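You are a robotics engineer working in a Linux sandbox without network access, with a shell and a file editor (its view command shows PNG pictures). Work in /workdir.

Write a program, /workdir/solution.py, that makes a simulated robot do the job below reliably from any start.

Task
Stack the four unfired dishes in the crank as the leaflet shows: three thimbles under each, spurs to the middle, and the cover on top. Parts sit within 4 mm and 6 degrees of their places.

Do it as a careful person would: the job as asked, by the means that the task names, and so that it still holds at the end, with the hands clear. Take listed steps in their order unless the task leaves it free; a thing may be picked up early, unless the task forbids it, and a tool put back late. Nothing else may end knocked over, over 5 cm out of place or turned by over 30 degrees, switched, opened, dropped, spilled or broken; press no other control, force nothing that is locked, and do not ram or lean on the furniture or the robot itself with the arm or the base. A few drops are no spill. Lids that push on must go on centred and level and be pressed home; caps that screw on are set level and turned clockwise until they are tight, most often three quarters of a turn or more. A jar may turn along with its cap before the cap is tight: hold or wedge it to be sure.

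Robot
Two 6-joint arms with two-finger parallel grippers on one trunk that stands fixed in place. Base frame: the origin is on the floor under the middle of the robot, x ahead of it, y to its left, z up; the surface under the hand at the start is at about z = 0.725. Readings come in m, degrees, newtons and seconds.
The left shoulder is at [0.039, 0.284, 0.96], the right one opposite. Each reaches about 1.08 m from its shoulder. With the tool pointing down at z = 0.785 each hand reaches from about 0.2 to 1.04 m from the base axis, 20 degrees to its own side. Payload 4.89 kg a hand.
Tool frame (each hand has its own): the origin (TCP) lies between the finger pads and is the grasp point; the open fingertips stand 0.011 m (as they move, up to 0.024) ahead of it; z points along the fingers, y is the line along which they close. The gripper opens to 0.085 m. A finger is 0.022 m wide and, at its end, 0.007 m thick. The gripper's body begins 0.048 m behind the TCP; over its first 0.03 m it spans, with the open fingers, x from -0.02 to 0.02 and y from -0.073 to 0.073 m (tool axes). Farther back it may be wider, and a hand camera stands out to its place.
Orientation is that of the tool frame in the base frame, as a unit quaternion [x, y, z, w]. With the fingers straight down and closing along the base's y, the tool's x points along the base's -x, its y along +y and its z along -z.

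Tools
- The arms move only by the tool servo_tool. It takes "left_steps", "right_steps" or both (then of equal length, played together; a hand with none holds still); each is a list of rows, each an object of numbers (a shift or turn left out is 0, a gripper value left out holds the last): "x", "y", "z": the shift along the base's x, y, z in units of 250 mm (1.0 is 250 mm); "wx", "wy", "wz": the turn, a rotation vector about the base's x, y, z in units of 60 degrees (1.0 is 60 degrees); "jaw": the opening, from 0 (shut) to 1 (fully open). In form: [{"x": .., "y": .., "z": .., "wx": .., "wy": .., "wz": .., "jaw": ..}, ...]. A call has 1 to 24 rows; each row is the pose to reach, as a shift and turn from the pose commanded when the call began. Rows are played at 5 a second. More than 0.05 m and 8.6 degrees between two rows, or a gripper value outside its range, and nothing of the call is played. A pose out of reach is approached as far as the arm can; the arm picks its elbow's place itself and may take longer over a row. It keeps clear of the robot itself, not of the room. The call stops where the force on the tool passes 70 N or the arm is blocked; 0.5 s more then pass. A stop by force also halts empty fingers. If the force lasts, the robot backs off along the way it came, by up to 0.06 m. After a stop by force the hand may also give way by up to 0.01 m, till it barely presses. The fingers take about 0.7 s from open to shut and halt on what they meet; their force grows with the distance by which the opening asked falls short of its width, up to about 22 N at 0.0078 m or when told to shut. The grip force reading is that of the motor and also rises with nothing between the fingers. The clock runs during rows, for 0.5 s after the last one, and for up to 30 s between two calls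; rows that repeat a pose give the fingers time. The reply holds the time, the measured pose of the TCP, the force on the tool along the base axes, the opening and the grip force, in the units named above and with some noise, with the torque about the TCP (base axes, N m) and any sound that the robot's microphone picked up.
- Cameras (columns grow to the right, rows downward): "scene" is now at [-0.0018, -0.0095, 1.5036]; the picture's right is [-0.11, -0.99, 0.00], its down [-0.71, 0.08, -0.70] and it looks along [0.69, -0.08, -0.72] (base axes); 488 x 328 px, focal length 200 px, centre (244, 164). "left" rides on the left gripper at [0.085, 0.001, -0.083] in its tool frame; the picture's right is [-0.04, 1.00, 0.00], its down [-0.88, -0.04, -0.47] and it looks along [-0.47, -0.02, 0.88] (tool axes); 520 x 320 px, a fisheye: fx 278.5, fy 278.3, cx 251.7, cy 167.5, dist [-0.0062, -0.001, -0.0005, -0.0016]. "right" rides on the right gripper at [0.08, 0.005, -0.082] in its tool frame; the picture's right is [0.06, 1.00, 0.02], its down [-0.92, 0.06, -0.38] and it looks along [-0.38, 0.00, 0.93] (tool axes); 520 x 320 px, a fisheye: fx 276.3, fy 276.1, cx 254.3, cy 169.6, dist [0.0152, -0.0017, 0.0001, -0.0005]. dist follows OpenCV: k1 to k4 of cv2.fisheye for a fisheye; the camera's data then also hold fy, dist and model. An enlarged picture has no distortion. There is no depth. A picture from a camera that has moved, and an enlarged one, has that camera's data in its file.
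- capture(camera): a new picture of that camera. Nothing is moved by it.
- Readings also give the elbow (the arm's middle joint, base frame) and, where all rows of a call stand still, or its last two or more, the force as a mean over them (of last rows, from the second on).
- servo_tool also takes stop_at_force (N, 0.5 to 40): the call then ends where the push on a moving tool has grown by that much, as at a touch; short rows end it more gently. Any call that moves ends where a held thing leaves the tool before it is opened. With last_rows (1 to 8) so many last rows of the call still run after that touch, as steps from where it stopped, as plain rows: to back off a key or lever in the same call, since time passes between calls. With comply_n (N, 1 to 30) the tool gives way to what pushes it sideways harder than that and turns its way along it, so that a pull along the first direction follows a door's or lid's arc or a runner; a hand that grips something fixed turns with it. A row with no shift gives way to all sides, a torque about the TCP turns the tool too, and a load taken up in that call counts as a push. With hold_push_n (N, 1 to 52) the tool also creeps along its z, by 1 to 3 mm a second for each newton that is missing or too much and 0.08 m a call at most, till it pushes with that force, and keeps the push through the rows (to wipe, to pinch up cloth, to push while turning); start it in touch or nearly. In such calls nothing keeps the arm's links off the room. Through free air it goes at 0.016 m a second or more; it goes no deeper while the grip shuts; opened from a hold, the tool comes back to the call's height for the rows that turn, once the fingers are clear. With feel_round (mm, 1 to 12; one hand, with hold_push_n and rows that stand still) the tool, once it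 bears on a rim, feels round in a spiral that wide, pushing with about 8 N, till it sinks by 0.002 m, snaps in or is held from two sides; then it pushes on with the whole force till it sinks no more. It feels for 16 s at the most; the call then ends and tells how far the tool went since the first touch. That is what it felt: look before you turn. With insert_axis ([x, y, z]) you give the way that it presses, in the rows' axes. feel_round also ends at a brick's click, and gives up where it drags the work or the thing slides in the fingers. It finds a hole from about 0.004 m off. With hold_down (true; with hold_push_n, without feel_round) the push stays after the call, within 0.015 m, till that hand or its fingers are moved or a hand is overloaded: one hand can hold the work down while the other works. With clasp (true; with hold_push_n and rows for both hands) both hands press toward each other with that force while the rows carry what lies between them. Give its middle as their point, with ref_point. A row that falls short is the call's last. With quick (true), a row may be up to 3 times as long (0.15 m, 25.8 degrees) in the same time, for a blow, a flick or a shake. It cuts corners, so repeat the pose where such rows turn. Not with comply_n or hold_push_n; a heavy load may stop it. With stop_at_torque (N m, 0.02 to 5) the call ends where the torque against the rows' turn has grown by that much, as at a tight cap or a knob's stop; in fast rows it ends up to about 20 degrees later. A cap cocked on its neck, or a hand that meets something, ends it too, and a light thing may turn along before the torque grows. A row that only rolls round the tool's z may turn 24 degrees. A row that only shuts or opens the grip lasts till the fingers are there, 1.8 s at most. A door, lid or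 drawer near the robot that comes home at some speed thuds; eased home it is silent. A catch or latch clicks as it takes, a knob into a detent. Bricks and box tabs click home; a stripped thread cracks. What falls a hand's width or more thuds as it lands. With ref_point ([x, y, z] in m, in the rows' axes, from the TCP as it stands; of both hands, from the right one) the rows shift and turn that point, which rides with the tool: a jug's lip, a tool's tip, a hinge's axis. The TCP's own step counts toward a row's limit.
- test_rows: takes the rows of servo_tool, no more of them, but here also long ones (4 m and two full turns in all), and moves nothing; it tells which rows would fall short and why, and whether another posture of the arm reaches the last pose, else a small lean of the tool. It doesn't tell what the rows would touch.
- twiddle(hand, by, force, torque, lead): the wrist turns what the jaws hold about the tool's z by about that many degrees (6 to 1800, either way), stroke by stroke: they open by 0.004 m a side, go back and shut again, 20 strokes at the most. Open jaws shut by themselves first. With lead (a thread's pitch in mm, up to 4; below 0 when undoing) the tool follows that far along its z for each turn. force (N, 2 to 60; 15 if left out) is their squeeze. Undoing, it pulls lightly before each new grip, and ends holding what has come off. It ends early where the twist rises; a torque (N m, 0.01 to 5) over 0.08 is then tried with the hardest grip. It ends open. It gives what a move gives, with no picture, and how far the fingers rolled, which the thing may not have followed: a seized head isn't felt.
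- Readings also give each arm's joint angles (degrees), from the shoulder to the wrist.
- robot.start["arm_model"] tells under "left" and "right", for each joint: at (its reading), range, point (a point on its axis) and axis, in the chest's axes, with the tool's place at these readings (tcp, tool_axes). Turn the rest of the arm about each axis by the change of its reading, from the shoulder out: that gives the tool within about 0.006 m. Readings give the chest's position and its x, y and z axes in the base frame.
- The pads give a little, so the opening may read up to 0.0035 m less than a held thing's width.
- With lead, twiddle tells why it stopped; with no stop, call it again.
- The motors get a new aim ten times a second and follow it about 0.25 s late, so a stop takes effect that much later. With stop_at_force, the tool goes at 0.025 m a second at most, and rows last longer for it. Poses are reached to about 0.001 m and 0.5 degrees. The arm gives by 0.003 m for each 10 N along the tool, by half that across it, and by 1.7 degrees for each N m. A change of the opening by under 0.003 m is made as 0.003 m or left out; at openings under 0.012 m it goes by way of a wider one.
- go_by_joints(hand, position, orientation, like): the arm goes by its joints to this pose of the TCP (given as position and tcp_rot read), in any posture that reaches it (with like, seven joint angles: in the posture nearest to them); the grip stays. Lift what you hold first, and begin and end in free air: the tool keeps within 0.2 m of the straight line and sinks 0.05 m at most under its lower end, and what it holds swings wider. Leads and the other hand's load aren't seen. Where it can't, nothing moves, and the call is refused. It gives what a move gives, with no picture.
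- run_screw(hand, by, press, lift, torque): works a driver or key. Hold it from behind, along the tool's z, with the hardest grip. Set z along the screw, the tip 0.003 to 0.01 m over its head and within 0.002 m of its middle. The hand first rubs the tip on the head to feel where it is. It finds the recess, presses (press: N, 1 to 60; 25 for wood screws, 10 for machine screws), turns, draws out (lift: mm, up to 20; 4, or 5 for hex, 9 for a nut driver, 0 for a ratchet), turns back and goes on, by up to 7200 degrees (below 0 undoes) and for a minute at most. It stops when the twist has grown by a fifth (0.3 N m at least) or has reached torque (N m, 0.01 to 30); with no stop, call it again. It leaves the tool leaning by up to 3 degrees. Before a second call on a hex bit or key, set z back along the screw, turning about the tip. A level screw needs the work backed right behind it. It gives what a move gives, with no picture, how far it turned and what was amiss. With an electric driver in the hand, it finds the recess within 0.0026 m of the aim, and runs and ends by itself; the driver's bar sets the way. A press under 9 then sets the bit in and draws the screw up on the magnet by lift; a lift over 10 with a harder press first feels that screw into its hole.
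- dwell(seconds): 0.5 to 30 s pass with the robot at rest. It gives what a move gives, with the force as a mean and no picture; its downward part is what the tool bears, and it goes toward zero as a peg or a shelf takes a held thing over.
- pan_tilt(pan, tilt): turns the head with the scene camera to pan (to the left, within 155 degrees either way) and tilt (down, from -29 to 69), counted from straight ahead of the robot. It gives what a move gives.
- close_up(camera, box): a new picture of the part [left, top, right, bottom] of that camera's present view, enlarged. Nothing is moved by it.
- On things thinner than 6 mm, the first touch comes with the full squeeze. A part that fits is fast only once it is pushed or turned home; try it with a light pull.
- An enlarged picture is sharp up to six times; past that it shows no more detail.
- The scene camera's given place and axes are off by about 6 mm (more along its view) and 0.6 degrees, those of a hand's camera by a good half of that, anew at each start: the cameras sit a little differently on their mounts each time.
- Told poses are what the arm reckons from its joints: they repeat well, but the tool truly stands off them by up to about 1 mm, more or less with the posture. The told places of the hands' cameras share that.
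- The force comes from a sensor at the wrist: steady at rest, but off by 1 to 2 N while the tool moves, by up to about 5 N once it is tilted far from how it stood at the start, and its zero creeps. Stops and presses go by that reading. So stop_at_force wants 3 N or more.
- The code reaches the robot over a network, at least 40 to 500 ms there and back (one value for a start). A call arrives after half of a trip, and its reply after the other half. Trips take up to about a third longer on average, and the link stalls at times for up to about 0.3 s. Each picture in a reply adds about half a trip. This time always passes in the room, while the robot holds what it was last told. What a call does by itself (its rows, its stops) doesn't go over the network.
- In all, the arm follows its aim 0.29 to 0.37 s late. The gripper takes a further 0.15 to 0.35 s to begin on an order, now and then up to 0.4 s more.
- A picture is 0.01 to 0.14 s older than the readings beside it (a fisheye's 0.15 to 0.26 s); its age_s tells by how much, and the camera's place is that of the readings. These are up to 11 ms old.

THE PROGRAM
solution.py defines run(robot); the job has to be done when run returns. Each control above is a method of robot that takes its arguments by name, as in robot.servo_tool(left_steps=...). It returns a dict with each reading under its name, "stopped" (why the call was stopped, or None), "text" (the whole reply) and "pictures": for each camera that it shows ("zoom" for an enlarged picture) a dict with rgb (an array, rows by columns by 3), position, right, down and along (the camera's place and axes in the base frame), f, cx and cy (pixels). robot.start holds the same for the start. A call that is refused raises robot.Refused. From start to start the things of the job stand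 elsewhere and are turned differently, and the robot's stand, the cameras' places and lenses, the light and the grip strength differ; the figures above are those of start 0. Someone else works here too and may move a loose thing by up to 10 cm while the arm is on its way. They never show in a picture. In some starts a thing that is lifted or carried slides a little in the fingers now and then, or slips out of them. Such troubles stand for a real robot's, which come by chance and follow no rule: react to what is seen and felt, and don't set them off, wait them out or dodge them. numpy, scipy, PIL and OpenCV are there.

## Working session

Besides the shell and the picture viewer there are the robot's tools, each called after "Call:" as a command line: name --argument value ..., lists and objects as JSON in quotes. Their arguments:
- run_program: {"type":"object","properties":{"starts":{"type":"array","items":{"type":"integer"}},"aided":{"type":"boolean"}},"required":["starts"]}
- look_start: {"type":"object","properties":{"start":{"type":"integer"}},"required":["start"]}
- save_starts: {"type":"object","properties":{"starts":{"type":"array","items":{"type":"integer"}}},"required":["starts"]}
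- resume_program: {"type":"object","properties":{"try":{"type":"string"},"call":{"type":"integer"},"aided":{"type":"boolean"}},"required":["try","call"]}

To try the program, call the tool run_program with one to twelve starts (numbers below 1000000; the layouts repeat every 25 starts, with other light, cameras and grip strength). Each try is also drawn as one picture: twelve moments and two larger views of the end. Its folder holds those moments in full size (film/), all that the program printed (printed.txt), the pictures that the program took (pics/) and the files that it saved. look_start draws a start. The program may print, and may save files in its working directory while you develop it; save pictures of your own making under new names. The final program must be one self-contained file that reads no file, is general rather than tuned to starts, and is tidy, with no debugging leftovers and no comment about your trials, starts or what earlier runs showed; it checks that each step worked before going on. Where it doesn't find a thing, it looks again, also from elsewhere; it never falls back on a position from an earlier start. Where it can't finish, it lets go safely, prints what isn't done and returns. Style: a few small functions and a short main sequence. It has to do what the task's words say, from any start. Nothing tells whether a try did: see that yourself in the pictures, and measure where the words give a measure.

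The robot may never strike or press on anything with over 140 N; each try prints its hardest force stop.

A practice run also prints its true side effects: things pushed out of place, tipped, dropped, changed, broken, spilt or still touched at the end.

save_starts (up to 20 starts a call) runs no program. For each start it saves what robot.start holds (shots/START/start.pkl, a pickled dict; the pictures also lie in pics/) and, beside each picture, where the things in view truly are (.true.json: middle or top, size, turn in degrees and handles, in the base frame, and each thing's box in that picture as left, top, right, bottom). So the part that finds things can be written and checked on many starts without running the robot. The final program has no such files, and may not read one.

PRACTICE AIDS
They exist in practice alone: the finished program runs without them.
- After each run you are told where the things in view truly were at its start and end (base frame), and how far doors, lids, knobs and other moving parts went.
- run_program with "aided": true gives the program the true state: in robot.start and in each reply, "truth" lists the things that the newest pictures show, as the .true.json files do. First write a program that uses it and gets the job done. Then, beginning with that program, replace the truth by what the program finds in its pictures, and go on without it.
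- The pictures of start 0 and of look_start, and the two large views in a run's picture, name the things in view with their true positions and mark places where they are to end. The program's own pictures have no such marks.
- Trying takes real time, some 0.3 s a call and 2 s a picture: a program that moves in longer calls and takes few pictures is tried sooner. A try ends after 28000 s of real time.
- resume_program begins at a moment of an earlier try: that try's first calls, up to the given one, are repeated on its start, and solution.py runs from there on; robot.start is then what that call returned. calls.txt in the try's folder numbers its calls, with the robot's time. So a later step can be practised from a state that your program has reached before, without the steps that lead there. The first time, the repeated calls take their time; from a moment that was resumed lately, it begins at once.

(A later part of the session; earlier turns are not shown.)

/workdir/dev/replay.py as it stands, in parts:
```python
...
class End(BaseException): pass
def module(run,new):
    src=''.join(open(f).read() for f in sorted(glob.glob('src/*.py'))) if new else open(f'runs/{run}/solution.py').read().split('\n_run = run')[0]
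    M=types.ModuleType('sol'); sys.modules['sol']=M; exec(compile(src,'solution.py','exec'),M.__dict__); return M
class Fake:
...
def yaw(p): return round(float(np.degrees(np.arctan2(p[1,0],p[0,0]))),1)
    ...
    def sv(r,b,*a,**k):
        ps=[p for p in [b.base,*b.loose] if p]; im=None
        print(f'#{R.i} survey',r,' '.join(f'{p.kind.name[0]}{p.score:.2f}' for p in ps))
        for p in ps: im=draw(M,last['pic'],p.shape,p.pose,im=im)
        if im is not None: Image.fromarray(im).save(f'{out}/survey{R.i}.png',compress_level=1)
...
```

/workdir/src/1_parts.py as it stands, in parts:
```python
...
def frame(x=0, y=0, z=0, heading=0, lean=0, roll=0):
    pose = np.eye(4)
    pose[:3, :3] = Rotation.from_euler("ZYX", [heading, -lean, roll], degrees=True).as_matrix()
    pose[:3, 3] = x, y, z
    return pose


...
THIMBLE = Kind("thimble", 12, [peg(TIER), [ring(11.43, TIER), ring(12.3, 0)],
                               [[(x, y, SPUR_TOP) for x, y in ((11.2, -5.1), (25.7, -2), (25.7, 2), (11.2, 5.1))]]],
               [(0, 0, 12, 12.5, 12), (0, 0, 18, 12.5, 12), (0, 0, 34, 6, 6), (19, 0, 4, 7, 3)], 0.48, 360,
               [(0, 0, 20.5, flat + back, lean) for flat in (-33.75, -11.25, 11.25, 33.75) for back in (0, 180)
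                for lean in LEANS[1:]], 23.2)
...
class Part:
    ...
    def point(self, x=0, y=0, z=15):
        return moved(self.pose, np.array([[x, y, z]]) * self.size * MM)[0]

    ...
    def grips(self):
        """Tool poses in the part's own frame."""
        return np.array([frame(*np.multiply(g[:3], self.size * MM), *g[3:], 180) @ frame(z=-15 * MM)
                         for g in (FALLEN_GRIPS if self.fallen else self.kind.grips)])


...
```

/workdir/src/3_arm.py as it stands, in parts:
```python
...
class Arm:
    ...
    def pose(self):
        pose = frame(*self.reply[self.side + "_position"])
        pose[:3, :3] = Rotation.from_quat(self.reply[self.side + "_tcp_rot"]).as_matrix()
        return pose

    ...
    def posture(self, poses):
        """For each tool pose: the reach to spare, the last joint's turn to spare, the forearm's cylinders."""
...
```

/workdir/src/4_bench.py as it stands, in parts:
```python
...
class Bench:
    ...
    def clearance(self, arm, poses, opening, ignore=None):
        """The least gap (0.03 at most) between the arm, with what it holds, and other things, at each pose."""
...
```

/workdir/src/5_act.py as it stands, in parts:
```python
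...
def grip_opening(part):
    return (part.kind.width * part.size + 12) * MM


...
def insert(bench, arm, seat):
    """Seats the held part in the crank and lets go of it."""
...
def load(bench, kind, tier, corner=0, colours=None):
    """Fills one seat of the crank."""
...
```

Call:
run_program --starts '[8,10,12]' --aided true

```text
start 8: the program ran to its end; ended at 1103 s after 461 calls; force stops 0; side effects: none; picture: runs/019_start8/film.png
truly, at the start (base frame, m): crank base middle [0.817, 0.11, 0.728], turned 78.0 degrees; kiln thimble middle [0.652, 0.3, 0.736], turned -92.0 degrees; kiln thimble middle [0.82, -0.03, 0.736], turned -149.0 degrees; kiln thimble middle [0.614, 0.185, 0.736], turned -179.0 degrees; unfired dish middle [0.864, -0.3, 0.726], turned -91.0 degrees; kiln thimble middle [0.736, -0.136, 0.736], turned 96.0 degrees; kiln thimble middle [0.584, 0.239, 0.736], turned -36.0 degrees; kiln thimble middle [0.697, -0.222, 0.736], turned 107.0 degrees; unfired dish middle [0.967, -0.148, 0.726], turned 31.0 degrees; kiln thimble middle [0.657, 0.201, 0.736], turned 130.0 degrees; kiln thimble middle [0.889, -0.072, 0.736], turned -168.0 degrees; kiln thimble middle [0.924, 0.404, 0.736], turned 98.0 degrees; unfired dish middle [0.831, 0.421, 0.726], turned -152.0 degrees; kiln thimble middle [0.832, -0.091, 0.736], turned -122.0 degrees; kiln thimble middle [0.717, 0.225, 0.736], turned 20.0 degrees; kiln thimble middle [0.778, -0.12, 0.736], turned -56.0 degrees
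truly, at the end (base frame, m): crank base middle [0.817, 0.11, 0.728], turned 78.0 degrees; kiln thimble middle [0.867, 0.146, 0.808], turned -132.0 degrees; kiln thimble middle [0.867, 0.146, 0.749], turned -132.0 degrees; kiln thimble middle [0.849, 0.057, 0.837], turned 108.0 degrees; unfired dish middle [0.833, 0.108, 0.746], turned -57.0 degrees; kiln thimble middle [0.849, 0.057, 0.808], turned 108.0 degrees; kiln thimble middle [0.78, 0.118, 0.808], turned -11.0 degrees; kiln thimble middle [0.849, 0.057, 0.778], turned 108.0 degrees; unfired dish middle [0.833, 0.107, 0.775], turned 48.0 degrees; kiln thimble middle [0.867, 0.146, 0.837], turned -132.0 degrees; kiln thimble middle [0.867, 0.146, 0.778], turned -132.0 degrees; kiln thimble middle [0.78, 0.118, 0.749], turned -11.0 degrees; unfired dish middle [0.833, 0.107, 0.804], turned -180.0 degrees; kiln thimble middle [0.849, 0.056, 0.749], turned 108.0 degrees; kiln thimble middle [0.78, 0.118, 0.778], turned -12.0 degrees; kiln thimble middle [0.78, 0.118, 0.837], turned -12.0 degrees

start 10: the program ran to its end; ended at 1271 s after 548 calls; force stops 0; side effects: none; picture: runs/019_start10/film.png
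truly, at the start (base frame, m): crank base middle [0.871, -0.035, 0.736], turned 105.0 degrees; kiln thimble middle [0.811, 0.224, 0.745], turned -161.0 degrees; kiln thimble middle [0.632, -0.161, 0.745], turned 175.0 degrees; kiln thimble middle [0.723, 0.238, 0.745], turned 41.0 degrees; unfired dish middle [0.826, -0.193, 0.735], turned -143.0 degrees; kiln thimble middle [0.612, -0.207, 0.745], turned -122.0 degrees; kiln thimble middle [1.07, 0.223, 0.745], turned -106.0 degrees; kiln thimble middle [0.648, -0.35, 0.745], turned 142.0 degrees; unfired dish middle [0.985, 0.379, 0.735], turned 175.0 degrees; kiln thimble middle [0.707, 0.138, 0.745], turned -89.0 degrees; kiln thimble middle [0.713, -0.099, 0.745], turned 37.0 degrees; kiln thimble middle [0.79, 0.324, 0.745], turned -42.0 degrees; unfired dish middle [0.919, 0.16, 0.735], turned -45.0 degrees; kiln thimble middle [0.741, -0.245, 0.745], turned 70.0 degrees; kiln thimble middle [0.949, 0.271, 0.745], turned -108.0 degrees; kiln thimble middle [0.788, -0.391, 0.745], turned -10.0 degrees
truly, at the end (base frame, m): crank base middle [0.871, -0.035, 0.736], turned 105.0 degrees; kiln thimble middle [0.899, 0.021, 0.819], turned -104.0 degrees; kiln thimble middle [0.899, 0.021, 0.849], turned -105.0 degrees; kiln thimble middle [0.833, -0.044, 0.788], turned 16.0 degrees; unfired dish middle [0.886, -0.031, 0.755], turned -125.0 degrees; kiln thimble middle [0.924, -0.07, 0.849], turned 136.0 degrees; kiln thimble middle [1.07, 0.223, 0.745], turned -106.0 degrees; kiln thimble middle [0.924, -0.07, 0.819], turned 135.0 degrees; unfired dish middle [0.885, -0.031, 0.785], turned 144.0 degrees; kiln thimble middle [0.899, 0.022, 0.758], turned -104.0 degrees; kiln thimble middle [0.833, -0.044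, 0.819], turned 15.0 degrees; kiln thimble middle [0.899, 0.021, 0.788], turned -104.0 degrees; unfired dish middle [0.886, -0.032, 0.816], turned -59.0 degrees; kiln thimble middle [0.924, -0.069, 0.788], turned 136.0 degrees; kiln thimble middle [0.924, -0.069, 0.758], turned 135.0 degrees; kiln thimble middle [0.833, -0.045, 0.758], turned 16.0 degrees
the next part is not to be seen, or no hand can get at it; looking again
the next part is not to be seen, or no hand can get at it; looking again
the next part is not to be seen, or no hand can get at it; looking again
the next part is not to be seen, or no hand can get at it; looking again
the next part is not to be seen, or no hand can get at it; looking again
the next part is not to be seen, or no hand can get at it; looking again
the next part is not to be seen, or no hand can get at it; looking again
the next part is not to be seen, or no hand can get at it; looking again
the next part is not to be seen, or no hand can get at it; looking again
the next part is not to be seen, or no hand can get at it; looking again
Not done, a thimble could not be stacked. Left to stack: {'cover': 1, 'dish': 1, 'thimble': 1}

start 12: the program ran to its end; ended at 1490 s after 602 calls; force stops 0; side effects: none; picture: runs/019_start12/film.png
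truly, at the start (base frame, m): crank base middle [0.922, 0.027, 0.736], turned -14.0 degrees; kiln thimble middle [0.679, 0.312, 0.745], turned 168.0 degrees; kiln thimble middle [0.699, -0.285, 0.745], turned -132.0 degrees; kiln thimble middle [0.682, 0.25, 0.745], turned 84.0 degrees; unfired dish middle [0.747, 0.198, 0.735], turned 42.0 degrees; kiln thimble middle [0.697, -0.094, 0.745], turned 102.0 degrees; kiln thimble middle [0.856, 0.304, 0.745], turned 41.0 degrees; kiln thimble middle [0.692, -0.404, 0.745], turned -32.0 degrees; unfired dish middle [0.898, 0.177, 0.735], turned -144.0 degrees; kiln thimble middle [0.695, 0.452, 0.745], turned -142.0 degrees; kiln thimble middle [0.787, -0.105, 0.745], turned 136.0 degrees; kiln thimble middle [0.767, 0.383, 0.745], turned -6.0 degrees; unfired dish middle [0.952, -0.356, 0.735], turned 74.0 degrees; kiln thimble middle [1.023, -0.199, 0.745], turned -33.0 degrees; kiln thimble middle [0.909, 0.38, 0.745], turned -29.0 degrees; kiln thimble middle [0.856, -0.26, 0.745], turned 122.0 degrees
truly, at the end (base frame, m): crank base middle [0.922, 0.027, 0.736], turned -14.0 degrees; kiln thimble middle [0.868, -0.002, 0.757], turned 17.0 degrees; kiln thimble middle [0.932, 0.064, 0.757], turned -104.0 degrees; kiln thimble middle [0.932, 0.064, 0.816], turned -103.0 degrees; unfired dish middle [0.92, 0.014, 0.754], turned 27.0 degrees; kiln thimble middle [0.957, -0.023, 0.816], turned 136.0 degrees; kiln thimble middle [0.869, -0.002, 0.816], turned 16.0 degrees; kiln thimble middle [0.869, -0.002, 0.787], turned 16.0 degrees; unfired dish middle [0.919, 0.013, 0.784], turned -158.0 degrees; kiln thimble middle [0.931, 0.064, 0.787], turned -104.0 degrees; kiln thimble middle [0.957, -0.024, 0.757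], turned 136.0 degrees; kiln thimble middle [0.957, -0.024, 0.846], turned 136.0 degrees; unfired dish middle [0.92, 0.013, 0.813], turned 91.0 degrees; kiln thimble middle [0.869, -0.002, 0.846], turned 16.0 degrees; kiln thimble middle [0.932, 0.064, 0.846], turned -104.0 degrees; kiln thimble middle [0.957, -0.023, 0.787], turned 136.0 degrees
the thimble is not where it was; looking again
the thimble does not go home; looking again
```

```bash
cd /workdir && (python3 dev/replay.py 019_start12 -v > v/log/019_start12.txt & python3 dev/replay.py 019_start10 -v > v/log/019_start10.txt; wait); grep -E "==|lower|!!|survey|size|calib|order|END" v/log/019_start12.txt | cut -c1-170; python3 dev/held.py 019_start8 019_start10 019_start12
```

```text
calib None [3.9 1.9 3.1]
calib None [ 3.7 -2.8 -6.5]
calib None [3.9 1.9 3.1]
calib None [3.9 1.9 3.1]
size 0.9759 height 0.7233
#36 survey None b0.66 d0.92 d0.86 d0.85 c0.82 t0.77 t0.76 d0.74 t0.73 t0.69 t0.68 t0.68 t0.67 t0.62 t0.61 t0.61 t0.57 t0.57
order [[-8.0, -4.0, 11.0], [-33.0, -7.0, 40.0], [48.0, -23.0, -25.0], [24.0, 11.0, -35.0]]
calib None [ 3.7 -2.8 -6.5]
== #40 n=0 thimble right cost 11.2 final False rel 11.3 lean 25 head -21.7->-18.8 goal [ 780.  -220.   723.3] -30.0
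  lower 1.0 F [1.0, -0.4, 0.4] w 0.0227
calib None [3.9 1.9 3.1]
== #56 n=0 thimble left cost 9.7 final False rel -33.8 lean 25 head -62.4->-93.7 goal [ 680.  -180.   723.3] -60.0
  lower 0.1 F [0.6, -0.9, 3.5] w 0.0227
calib None [ 3.7 -2.8 -6.5]
== #73 n=0 thimble right cost 6.0 final True rel -146.2 lean 25 head -10.3->-10.1 goal [960.6 -27.9 735.9] 136.1
  lower 1.3 F [0.3, -0.2, 3.2] w 0.0227
calib None [3.9 1.9 3.1]
== #96 n=1 thimble left cost 5.5 final True rel 33.8 lean 25 head -98.4->-70.1 goal [931.9  71.3 735.9] -103.9
  lower 0.9 F [1.4, -2.3, 3.2] w 0.0227
calib None [ 3.7 -2.8 -6.5]
calib None [3.9 1.9 3.1]
== #128 n=2 thimble left cost 6.0 final True rel 11.3 lean 25 head 179.4->27.4 goal [860.3  -3.1 735.9] 16.1
  lower 0.5 F [-2.0, -1.5, 4.0] w 0.0227
calib None [ 3.7 -2.8 -6.5]
== #157 n=3 dish right cost 4.1 final True rel 15.0 lean 25 head 14.7->1.1 goal [917.6  13.5 742.7] -13.9
  lower 0.9 F [0.7, -0.5, 2.0] w 0.006
calib None [ 3.7 -2.8 -6.5]
== #182 n=4 thimble right cost 6.5 final True rel -146.2 lean 25 head -24.2->-10.1 goal [960.6 -27.9 765.1] 136.1
  lower 1.4 F [0.0, 0.0, 4.0] w 0.0227
calib None [3.9 1.9 3.1]
== #205 n=5 thimble left cost 5.7 final True rel 33.8 lean 25 head -108.1->-70.1 goal [931.9  71.3 765.1] -103.9
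  lower 0.9 F [0.9, -2.0, 3.6] w 0.0227
calib None [ 3.7 -2.8 -6.5]
== #229 n=6 thimble right cost 5.3 final True rel 33.8 lean 25 head 2.1->49.9 goal [860.3  -3.1 765.1] 16.1
  lower 1.6 F [-2.0, -2.0, 3.6] w 0.0227
calib None [3.9 1.9 3.1]
== #256 n=7 dish left cost 4.3 final True rel 45.0 lean 24 head 44.4->31.1 goal [917.6  13.5 772. ] -13.9
  lower 0.7 F [-0.8, -0.6, 2.5] w 0.0072
calib None [3.9 1.9 3.1]
== #283 n=8 thimble left cost 6.8 final True rel -168.8 lean 35 head -67.3->-32.6 goal [960.6 -27.9 794.4] 136.1
  lower 1.4 F [-0.1, -2.5, 4.9] w 0.0227
calib None [3.9 1.9 3.1]
== #303 n=9 thimble left cost 6.5 final True rel 33.8 lean 25 head 117.3->-70.1 goal [931.9  71.3 794.4] -103.9
  lower 1.7 F [1.2, -1.2, 4.8] w 0.0227
calib None [3.9 1.9 3.1]
!! #326 MISHAP the thimble is not where it was
calib None [3.9 1.9 3.1]
#344 survey None b0.66 d0.87 c0.82 t0.77 d0.76 t0.64 t0.62 t0.61
calib None [3.9 1.9 3.1]
== #349 n=10 thimble left cost 5.3 final True rel 11.3 lean 24 head 52.6->27.4 goal [860.3  -3.1 794.4] 16.1
  lower 1.0 F [-2.1, -1.8, 4.0] w 0.0227
calib None [ 3.7 -2.8 -6.5]
== #374 n=11 dish right cost 4.2 final True rel 30.0 lean 25 head 29.1->46.1 goal [917.6  13.5 801.2] 16.1
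  lower 0.7 F [-0.9, -1.7, 3.7] w 0.0068
calib None [3.9 1.9 3.1]
== #403 n=12 thimble left cost 9.2 final True rel -168.8 lean 35 head -172.3->-32.6 goal [960.6 -27.9 823.7] 136.1
  lower 1.5 F [1.4, -2.9, 4.1] w 0.0227
calib None [ 3.7 -2.8 -6.5]
== #426 n=13 thimble right cost 7.5 final True rel 146.2 lean 35 head 86.6->42.4 goal [931.9  71.3 823.7] -103.9
  lower 2.0 F [-0.5, -1.5, 1.4] w 0.0227
calib None [ 3.7 -2.8 -6.5]
== #447 n=14 thimble right cost 5.8 final True rel -11.3 lean 25 head -41.0->4.9 goal [860.3  -3.1 823.7] 16.1
  lower 2.5 F [0.5, -0.8, 0.7] w 0.0227
  lower 2.7 F [0.6, -0.6, 1.0] w 0.0227
  lower 2.5 F [0.0, -1.5, 4.7] w 0.0227
  lower 2.9 F [0.4, -1.0, 0.5] w 0.0227
!! #488 MISHAP the thimble does not go home
  lower -0.0 F [1.6, -0.5, 1.7] w 0.0227
#504 survey None b0.66 d0.87 c0.82 t0.70
calib None [ 3.7 -2.8 -6.5]
== #507 n=14 thimble right cost 5.8 final True rel -33.8 lean 25 head -63.5->-17.6 goal [860.3  -3.1 823.7] 16.1
  lower 2.3 F [0.6, -0.9, 4.1] w 0.0227
calib None [ 3.7 -2.8 -6.5]
== #531 n=15 dish right cost 4.2 final True rel 30.0 lean 25 head 30.5->46.1 goal [917.6  13.5 830.5] 16.1
  lower 1.7 F [-0.6, -1.6, 2.6] w 0.0072
calib None [3.9 1.9 3.1]
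== #559 n=16 cover left cost 4.6 final True rel -120.0 lean 25 head -86.3->-43.9 goal [917.6  13.5 853. ] 76.1
  lower 2.6 F [-0.3, -1.7, 1.9] w 0.0237
  lower 2.6 F [0.8, -2.0, 2.2] w 0.0237
  lower 2.5 F [0.6, -2.6, 1.7] w 0.0237
019_start8 #88 pick3 kiln thimble +7.8s call+2 up 70 away 216  shift [ 0.5  1.6 -1.5] tilt 0 3 w 0.0228 0.0228
019_start8 #89 pick3 kiln thimble +13.5s call+3 up 70 away 176  shift [ 1.6  0.8 -3.1] tilt 3 3 w 0.0228 0.0225
019_start8 #116 pick4 unfired dish +7.3s call+2 up 67 away 411  shift [ 0.9 -0.5 -2.2] tilt 0 4 w 0.0069 0.0063
019_start8 #121 pick4 unfired dish +10.9s call+7 up 70 away 389  shift [-0.2 -0.2 -0. ] tilt 4 0 w 0.0063 0.0063
019_start8 17 picks
019_start10 #308 pick11 kiln thimble +6.6s call+2 up 99 away 166  shift [ 0.8 -0.8 -4.5] tilt 0 0 w 0.0232 0.0232
019_start10 16 picks
019_start12 20 picks
```

View /workdir/runs/019_start12/film.png

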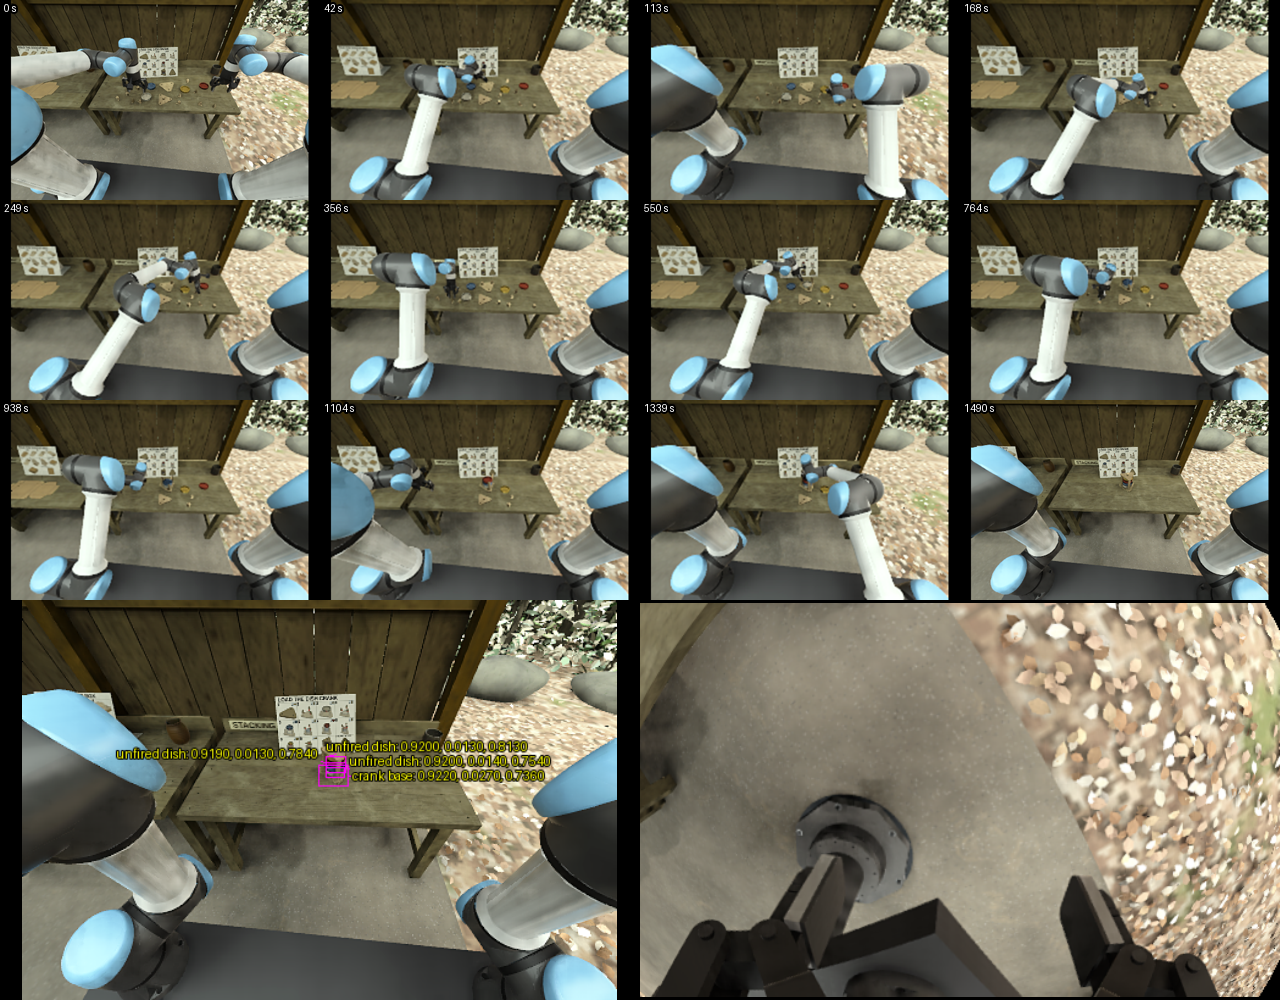

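```bash
cd /workdir && grep -E "==|lower|!!|survey|size|order|END" v/log/019_start10.txt | cut -c1-150 | head -40; ls v/ov/019_start10 | grep surv
```

```text
size 1.0005 height 0.7241
#40 survey None b0.74 d0.92 d0.84 c0.83 d0.82 t0.81 t0.79 t0.78 t0.77 t0.77 t0.76 t0.76 t0.73 t0.71 t0.70 d0.70 t0.69 t0.67
order [[-33.0, -3.0, 36.0], [35.0, -15.0, -19.0], [-11.0, -2.0, 13.0], [12.0, 12.0, -25.0]]
== #44 n=0 thimble left cost 8.2 final True rel 168.8 lean 35 head 60.1->-55.7 goal [929.2 -73.1 737. ] 135.5
  lower 0.7 F [0.4, -0.6, 3.8] w 0.0232
== #70 n=0 thimble right cost 5.6 final True rel -146.2 lean 25 head -9.7->-10.7 goal [929.2 -73.1 737. ] 135.5
  lower 0.7 F [-0.4, -2.2, 3.2] w 0.0232
== #91 n=1 thimble right cost 4.7 final True rel 146.2 lean 25 head 57.7->41.8 goal [900.8  28.9 737. ] -104.5
  lower 0.3 F [-1.7, -0.9, 4.0] w 0.0232
== #113 n=2 thimble right cost 4.7 final True rel -33.8 lean 25 head -43.0->-18.2 goal [826.7 -46.7 737. ] 15.5
  lower 5.5 F [-1.2, -1.6, 1.1] w 0.0232
  lower 0.6 F [-0.3, -1.9, 3.3] w 0.0232
== #146 n=3 dish right cost 4.0 final True rel 30.0 lean 25 head 30.2->45.5 goal [885.6 -30.3 744. ] 15.5
  lower 0.0 F [-1.8, -0.9, 3.4] w 0.0071
== #173 n=4 thimble right cost 5.1 final True rel -146.2 lean 25 head -76.7->-10.7 goal [929.2 -73.1 767. ] 135.5
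  lower 0.9 F [-0.6, -2.1, 3.4] w 0.0232
== #195 n=5 thimble left cost 5.2 final True rel 33.8 lean 25 head -8.9->-70.7 goal [900.8  28.9 767. ] -104.5
  lower 1.4 F [0.6, -0.1, 6.1] w 0.0232
== #224 n=6 thimble right cost 4.8 final True rel 33.8 lean 25 head 74.2->49.3 goal [826.7 -46.7 767. ] 15.5
  lower 0.9 F [-1.4, -1.0, 4.7] w 0.0232
== #249 n=7 dish left cost 4.3 final True rel 60.0 lean 25 head 60.0->30.5 goal [885.6 -30.3 774. ] -29.5
  lower 0.5 F [0.7, -0.6, 1.1] w 0.0071
== #278 n=8 thimble right cost 5.7 final True rel -168.8 lean 25 head -26.8->-33.2 goal [929.2 -73.1 797.1] 135.5
  lower 1.0 F [-0.8, -1.6, 3.8] w 0.0232
== #302 n=9 thimble left cost 5.5 final True rel 33.8 lean 25 head -127.8->-70.7 goal [900.8  28.9 797.1] -104.5
  lower 1.6 F [0.8, -0.3, 5.0] w 0.0232
== #324 n=10 thimble right cost 5.3 final True rel 33.8 lean 25 head 70.8->49.3 goal [826.7 -46.7 797.1] 15.5
  lower 1.1 F [-2.0, -0.7, 4.3] w 0.0237
== #352 n=11 dish left cost 4.2 final True rel 45.0 lean 25 head 44.8->30.5 goal [885.6 -30.3 804.1] -14.5
  lower 0.5 F [0.9, 0.3, 2.3] w 0.0071
== #380 n=12 thimble right cost 7.4 final True rel -146.2 lean 26 head 92.2->-10.7 goal [929.2 -73.1 827.1] 135.5
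  lower 1.4 F [-1.2, -1.6, 4.1] w 0.0237
== #406 n=13 thimble left cost 5.8 final True rel 33.8 lean 25 head -151.9->-70.7 goal [900.8  28.9 827.1] -104.5
  lower 1.8 F [0.6, -0.2, 2.8] w 0.0232
== #430 n=13 thimble right cost 6.6 final True rel 146.2 lean 26 head 42.5->41.8 goal [900.8  28.9 827.1] -104.5
  lower 1.5 F [-0.6, -0.3, 4.8] w 0.0232
!! #447 MISHAP the next part is not to be seen, or no hand can get at it
#460 survey None b0.74 d0.88 c0.85 t0.79
!! #460 MISHAP the next part is not to be seen, or no hand can get at it
#471 survey None b0.74 d0.85 c0.83 t0.79
survey40.png
survey460.png
survey471.png
survey482.png
survey493.png
survey504.png
survey515.png
survey526.png
survey537.png
survey548.png
```

```bash
cd /workdir && cat > dev/state.py <<'E'
"""state.py RUN CALL : pickles the bench as it is after the first survey that ends at or after CALL"""
import sys,pickle
sys.path.insert(0,'dev')
from replay import *
def dump(b):
    P=lambda p:(p.kind.name,p.pose,p.size,p.score,p.colour)
    return dict(h=b.height,size=b.size,se=b.scene_error,base=P(b.base),leaflet=b.leaflet,area=b.area,loose=[P(p) for p in b.loose],stacked=[P(p) for p in b.stacked],eyes=[a.eye_error for a in b.arms])
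def restore(M,robot,d):
    b=M.Bench(robot); K={k.name:k for k in (M.BASE,M.COVER,M.DISH,M.THIMBLE)}; P=lambda t:M.Part(K[t[0]],*t[1:])
    b.height,b.size,b.scene_error,b.base,b.leaflet=d['h'],d['size'],d['se'],P(d['base']),d['leaflet']
    b.loose,b.stacked=[P(t) for t in d['loose']],[P(t) for t in d['stacked']]
    b.area=d['area'] if d['area'] is not None else M.ConvexHull([p.point()[:2] for p in [b.base,*b.loose]]).equations
    for a,e in zip(b.arms,d['eyes']): a.eye_error=e; a.eye=a.eye+e; a.calibrated=True
    return b
if __name__=='__main__':
    run,call=sys.argv[1],int(sys.argv[2]); M=module(run,False); R=Fake(run); sv=M.survey
    def survey(b):
        sv(b)
        if R.i>=call: pickle.dump(dump(b),open(f'v/cases/{run}_state.pkl','wb')); print('saved at',R.i); raise End()
    M.survey=survey
    try: M.run(R)
    except End: pass
E
python3 dev/state.py 019_start10 0; cat > /tmp/p.py <<'E'
import sys,pickle
sys.path.insert(0,'dev')
from state import *
np.set_printoptions(precision=3)
M=module(None,True); R=Fake('019_start10'); b=restore(M,R,pickle.load(open('v/cases/019_start10_state.pkl','rb')))
p=max(b.loose,key=lambda p:p.pose[0,3]); print(p.pose,b.leaflet)
arm=b.arms[0]; tools=p.pose@p.grips()
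r,t=arm.posture(tools)[:2]; r2=arm.posture(M.frame(z=.05)@tools)[0]; g=b.clearance(arm,tools,M.grip_opening(p),p)
for gr,tool,*x in zip(M.THIMBLE.grips,tools,r,r2,t,g): print(gr,yaw(tool),np.array(x))
print(arm.upper,arm.fore,arm.wrist,arm.hand,arm.offset,arm.root)
E
python3 /tmp/p.py
```

```text
saved at 40
[[-0.318  0.948  0.     1.071]
 [-0.948 -0.318  0.     0.233]
 [ 0.     0.     1.     0.724]
 [ 0.     0.     0.     1.   ]] [[ 0.487  0.215 -0.847  1.02 ]
 [-0.092  0.977  0.195 -0.025]
 [ 0.869 -0.017  0.495  0.739]
 [ 0.     0.     0.     1.   ]]
(0, 0, 20.5, -33.75, 25) -142.3 [ -0.187  -0.19  140.647   0.014]
(0, 0, 20.5, -33.75, 35) -142.3 [ -0.221  -0.225 144.395   0.019]
(0, 0, 20.5, -33.75, 45) -142.3 [ -0.256  -0.259 148.8     0.02 ]
(0, 0, 20.5, 146.25, 25) 37.7 [-0.038 -0.039 37.203 -0.014]
(0, 0, 20.5, 146.25, 35) 37.7 [-0.021 -0.02  36.016 -0.014]
(0, 0, 20.5, 146.25, 45) 37.7 [-0.012 -0.008 33.435 -0.014]
(0, 0, 20.5, -11.25, 25) -119.8 [ -0.148  -0.151 119.583   0.025]
(0, 0, 20.5, -11.25, 35) -119.8 [ -0.168  -0.171 124.198   0.025]
(0, 0, 20.5, -11.25, 45) -119.8 [ -0.191  -0.193 129.972   0.026]
(0, 0, 20.5, 168.75, 25) 60.2 [-0.073 -0.075 61.92  -0.02 ]
(0, 0, 20.5, 168.75, 35) 60.2 [-0.067 -0.067 62.206 -0.02 ]
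(0, 0, 20.5, 168.75, 45) 60.2 [-0.064 -0.062 61.511 -0.02 ]
(0, 0, 20.5, 11.25, 25) -97.3 [-0.103 -0.106 96.384  0.03 ]
(0, 0, 20.5, 11.25, 35) -97.3 [ -0.106  -0.108 100.116   0.03 ]
(0, 0, 20.5, 11.25, 45) -97.3 [ -0.112  -0.113 104.884   0.03 ]
(0, 0, 20.5, 191.25, 25) 82.7 [-0.115 -0.117 86.972 -0.009]
(0, 0, 20.5, 191.25, 35) 82.7 [-0.122 -0.123 89.797 -0.02 ]
(0, 0, 20.5, 191.25, 45) 82.7 [-0.13  -0.13  93.193 -0.02 ]
(0, 0, 20.5, 33.75, 25) -74.8 [-0.061 -0.063 71.585  0.023]
(0, 0, 20.5, 33.75, 35) -74.8 [-0.048 -0.049 72.913  0.023]
(0, 0, 20.5, 33.75, 45) -74.8 [-0.04  -0.038 73.863  0.023]
(0, 0, 20.5, 213.75, 25) 105.2 [ -0.157  -0.161 110.924  -0.019]
(0, 0, 20.5, 213.75, 35) 105.2 [ -0.18   -0.183 115.371  -0.031]
(0, 0, 20.5, 213.75, 45) 105.2 [ -0.204  -0.205 121.058  -0.056]
0.4250016576451934 0.3920510620070457 0.09992961000000003 0.24211644000000004 0.13411588999999996 [0.06 0.42 0.96]
```

View /workdir/v/ov/019_start10/survey40.png

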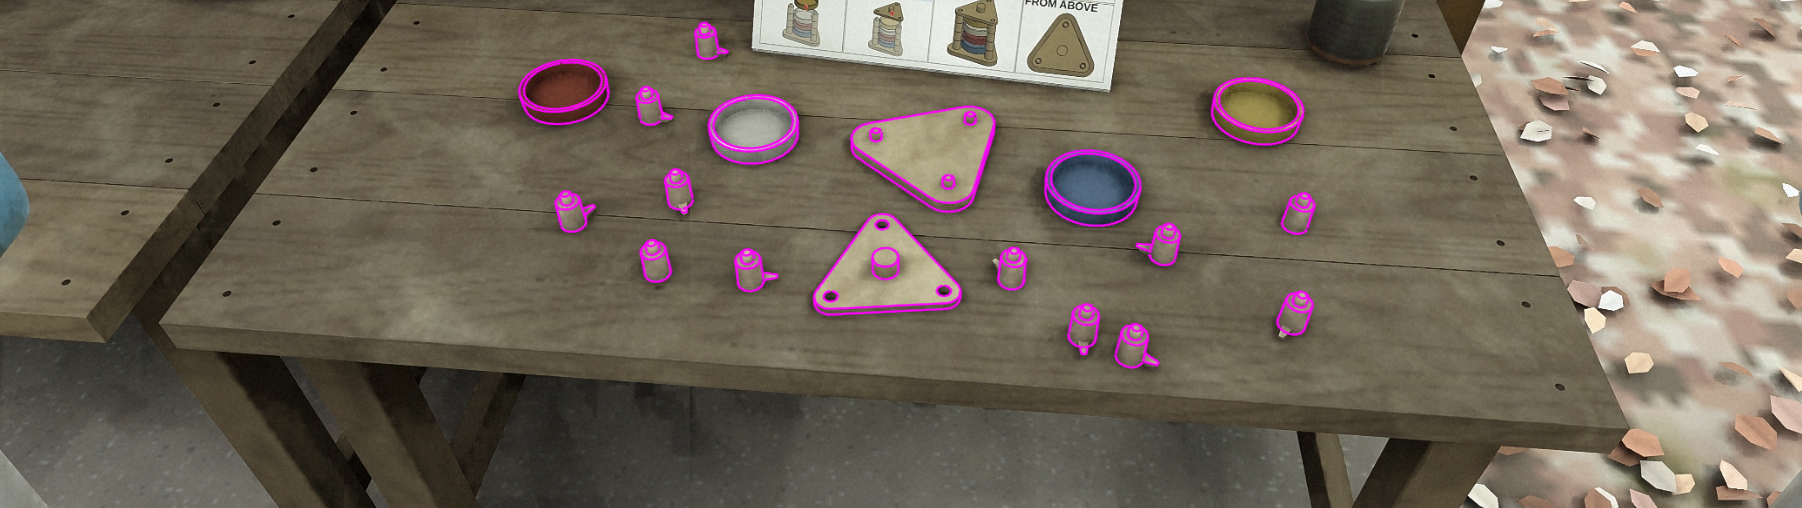

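```bash
cd /workdir && awk '/== #44 /,/== #70 /' v/log/019_start10.txt | cut -c1-170; awk '/== #113 /,/== #146 /' v/log/019_start10.txt | cut -c1-170;  awk '/== #406 /,/== #430 /' v/log/019_start10.txt | grep -v "^  #" | cut -c1-170
```

```text
== #44 n=0 thimble left cost 8.2 final True rel 168.8 lean 35 head 60.1->-55.7 goal [929.2 -73.1 737. ] 135.5
  #45 t=99.3 l [947.8 269.8 798.7] F [1.0, 0.7, -1.6] w 0.0357 
#46 pick thimble l s=0.86 [951.2 277.3 725.2] -108.4 d [-0.3  0.1 -0.2] [-0.  0.  0.]
  #47 t=102.4 l [946.8 269.6 758.1] F [0.3, 0.4, -0.8] w 0.0357 
  #48 t=104.5 l [946.8 269.6 758.2] F [0.0, 0.6, -0.7] w 0.0232 
  #49 t=106.6 l [947.  269.5 807.6] F [-0.6, 0.1, -1.8] w 0.0232 
  #50 t=112.1 l [711.3 194.5 827.8] F [1.3, 0.1, -1.1] w 0.0232 
  #51 t=117.6 l [840.9  70.9 827.5] F [0.0, -0.2, 0.5] w 0.0232 
  #52 t=121.7 l [899.5 -28.9 796.4] F [-0.2, -0.6, 0.9] w 0.0232 
#53 check_hold thimble l s=0.85 [904.5 -37.2 762.8] 135.3 d [-0.  -1.  -0.6] [-0.4 -0.  -0.2]
#54 take_aim base l s=0.95 [885.4 -31.6 724.2] -45.2 d [-0.2 -1.3  0.1] [ 0.   0.  -0.7]
  #55 t=124.5 l [923.8 -66.8 796.1] F [0.3, -0.1, 0.2] w 0.0232 
  #56 t=126.2 l [923.9 -66.6 789.7] F [0.3, 0.7, 0.2] w 0.0232 
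  #57 t=127.7 l [923.9 -66.8 783.6] F [-0.3, -0.2, 1.1] w 0.0232 
#58 check_hold thimble l s=0.84 [928.5 -74.6 749.9] 135.6 d [-0.2  0.5 -0. ] [ 0.1 -0.  -0.1]
  #59 t=131.4 l [923.  -67.3 771.4] F [0.4, -0.6, 3.8] w 0.0232 
  lower 0.7 F [0.4, -0.6, 3.8] w 0.0232
  #60 t=133.5 l [923.2 -67.4 770.8] F [0.0, -0.1, 1.1] w 0.0357 
  #61 t=135.6 l [922.9 -67.3 820.6] F [-0.3, -0.1, 0.2] w 0.0357 
  #62 t=138.2 l [845.1   9.3 868.8] F [0.5, -0.6, 1.6] w 0.0851 
#63 inspect thimble l s=0.72 [927.7 -76.1 738.4] 136.0 d [ 0.  -1.   1.3] [-0.1 -0.8  0.3]
  #64 t=144.4 l [571.8 364.8 979.8] F [1.0, -0.6, 0.6] w 0.0851 
  #65 t=148.9 l [330.  680.1 980.3] F [0.8, 0.1, -0.1] w 0.0851 
  #66 t=154.5 r [ 435.8 -564.   979.6] F [-1.7, -0.7, -0.2] w 0.0851 
  #67 t=160.0 r [ 546.6 -444.1  980.7] F [-1.0, 0.2, -0.5] w 0.0851 
  #68 t=165.5 r [ 732.9 -238.8  979.8] F [-1.4, -0.8, -1.4] w 0.0851 
  #69 t=170.9 r [894.2 -63.6 822.8] F [-1.0, -1.4, 0.9] w 0.0851 
calib None [-3.5 -1.9 -1.1]
#70 look_at thimble r s=0.83 [928.7 -74.3 737.6] 136.5 d [ 1.   1.8 -0.8] [ 0.1 -0.   0.5]
== #70 n=0 thimble right cost 5.6 final True rel -146.2 lean 25 head -9.7->-10.7 goal [929.2 -73.1 737. ] 135.5
== #113 n=2 thimble right cost 4.7 final True rel -33.8 lean 25 head -43.0->-18.2 goal [826.7 -46.7 737. ] 15.5
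  #114 t=277.7 r [ 778.  -386.1  798.4] F [-1.4, -2.5, 0.3] w 0.0357 
#115 pick thimble r s=0.82 [ 781.6 -390.5  724. ] -9.5 d [-0.  -0.1 -0.1] [-0.  -0.  -0.1]
  #116 t=280.8 r [ 776.9 -385.9  758.6] F [-0.8, -1.4, -0.3] w 0.0357 
  #117 t=283.1 r [ 776.6 -385.9  757.6] F [-0.8, -1.4, -0.3] w 0.0232 
  #118 t=285.2 r [ 776.6 -386.2  808.6] F [-0.9, -1.8, -0.8] w 0.0232 
  #119 t=289.7 r [777.7 -30.3 796.3] F [-0.8, -2.4, 0.3] w 0.0232 
#120 check_hold thimble r s=0.72 [783.4 -32.4 762.4] 15.3 d [-0.8 -0.2 -0.3] [ 0.1 -0.5 -0.3]
#121 take_aim base r s=0.95 [885.4 -30.9 724.3] -44.7 d [-0.1 -0.6  0.2] [ 0.   0.  -0.3]
  #122 t=292.7 r [821.2 -45.1 797.1] F [-0.8, -1.7, 1.0] w 0.0232 
  #123 t=294.3 r [820.7 -45.1 789.9] F [-0.7, -1.8, -0.1] w 0.0232 
  #124 t=295.8 r [821.5 -45.  784.8] F [-0.9, -1.5, 0.3] w 0.0232 
#125 check_hold thimble r s=0.70 [826.6 -47.  750.9] 15.5 d [-0.3  0.1  0. ] [-0.   0.   0.3]
  #126 t=298.8 r [821.3 -45.  776.5] F [-1.2, -1.6, 1.1] w 0.0232 stopped in row 7 (right hand): TOUCH
  lower 5.5 F [-1.2, -1.6, 1.1] w 0.0232
  #127 t=300.8 r [821.2 -45.  796.7] F [-0.7, -2.3, 0.5] w 0.0232 
  #128 t=302.9 r [769.7 -27.4 797.7] F [-1.4, -1.9, 0.7] w 0.0232 
#129 check_hold thimble r s=0.73 [775.2 -29.3 763.9] 15.3 d [0.4 0.1 0.1] [ 0.2  0.4 -0.2]
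#130 take_aim base r s=0.95 [885.5 -30.9 724.3] -44.7 d [-0.1 -0.6  0.2] [ 0.   0.  -0.2]
  #131 t=306.1 r [820.7 -44.7 796.9] F [-1.3, -1.7, 1.1] w 0.0232 
  #132 t=307.8 r [820.4 -44.9 789.6] F [-1.9, -1.2, 0.6] w 0.0232 
  #133 t=309.3 r [821.3 -44.9 783.9] F [-1.0, -2.2, 0.1] w 0.0232 
#134 check_hold thimble r s=0.72 [827.1 -47.1 750.4] 15.6 d [0.  0.1 0.3] [-0.  -0.1 -0.2]
  #135 t=313.2 r [820.7 -44.8 771.1] F [-0.3, -1.9, 3.3] w 0.0232 
  lower 0.6 F [-0.3, -1.9, 3.3] w 0.0232
  #136 t=315.3 r [820.7 -44.7 770. ] F [-1.5, -2.3, 1.0] w 0.0357 
  #137 t=317.4 r [820.3 -44.4 819.6] F [-1.6, -2.0, 0.1] w 0.0357 
  #138 t=319.5 r [855.5 -12.1 860.7] F [-1.0, -2.4, 0.5] w 0.0851 
#139 inspect thimble r s=0.79 [827.1 -47.1 737.2] 16.2 d [ 0.5 -0.3  0.7] [ 0.4 -0.3  0.6]
#140 inspect thimble r s=0.77 [930.  -74.3 737.7] 135.4 d [-0.1 -0.1 -0. ] [0.  0.  0.1]
#141 inspect thimble r s=0.75 [901.1  28.4 737.4] -104.0 d [ 0.2 -0.1 -0.5] [-0.   0.   0.5]
#142 inspect thimble r s=0.78 [827.  -47.1 737.1] 16.2 d [-0.   0.1 -0.2] [-0. -0.  0.]
  #143 t=326.3 r [ 723.7 -144.4  861.2] F [-0.6, 0.1, -1.5] w 0.0851 
  #144 t=331.8 r [ 794.9 -196.4  860.8] F [-1.6, -0.9, 1.5] w 0.0851 
  #145 t=333.7 r [ 791.5 -205.   827. ] F [-0.4, -0.9, 2.3] w 0.0851 
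calib None [-3.5 -1.9 -1.1]
#146 look_at dish r s=0.98 [ 825.9 -192.7  724.4] 0.1 d [0.3 1.4 0.1] [ 0.  -0.2  0.1]
== #146 n=3 dish right cost 4.0 final True rel 30.0 lean 25 head 30.2->45.5 goal [885.6 -30.3 744. ] 15.5
== #406 n=13 thimble left cost 5.8 final True rel 33.8 lean 25 head -151.9->-70.7 goal [900.8  28.9 827.1] -104.5
#408 pick thimble l s=0.82 [ 638.3 -162.3  724.9] 174.7 d [ 0.1  0.2 -0.3] [-0.  -0.   0.1]
#413 check_hold thimble l s=0.73 [884.7  71.4 852.5] -104.4 d [-1.2 -0.1 -0.4] [-0.5  0.7  0.2]
#414 take_aim thimble l s=0.68 [899.5  25.9 799.3] -101.7 d [-1.4 -0.1 -0.2] [-0. -0.  0.]
#418 check_hold thimble l s=0.71 [899.5  26.1 839.6] -104.4 d [ 0.  -0.2 -0. ] [-0.2 -0.1 -0.2]
  lower 1.8 F [0.6, -0.2, 2.8] w 0.0232
#423 inspect thimble l s=0.82 [900.2  26.1 829.5] -104.3 d [ 0.5 -0.2  0.4] [0.4 0.  0.1]
calib None [-3.5 -1.9 -1.1]
#430 look_at thimble r s=0.88 [900.6  27.1 828.7] -103.6 d [ 0.4  1.  -0.7] [ 0.6 -0.1  0.7]
== #430 n=13 thimble right cost 6.6 final True rel 146.2 lean 26 head 42.5->41.8 goal [900.8  28.9 827.1] -104.5
```

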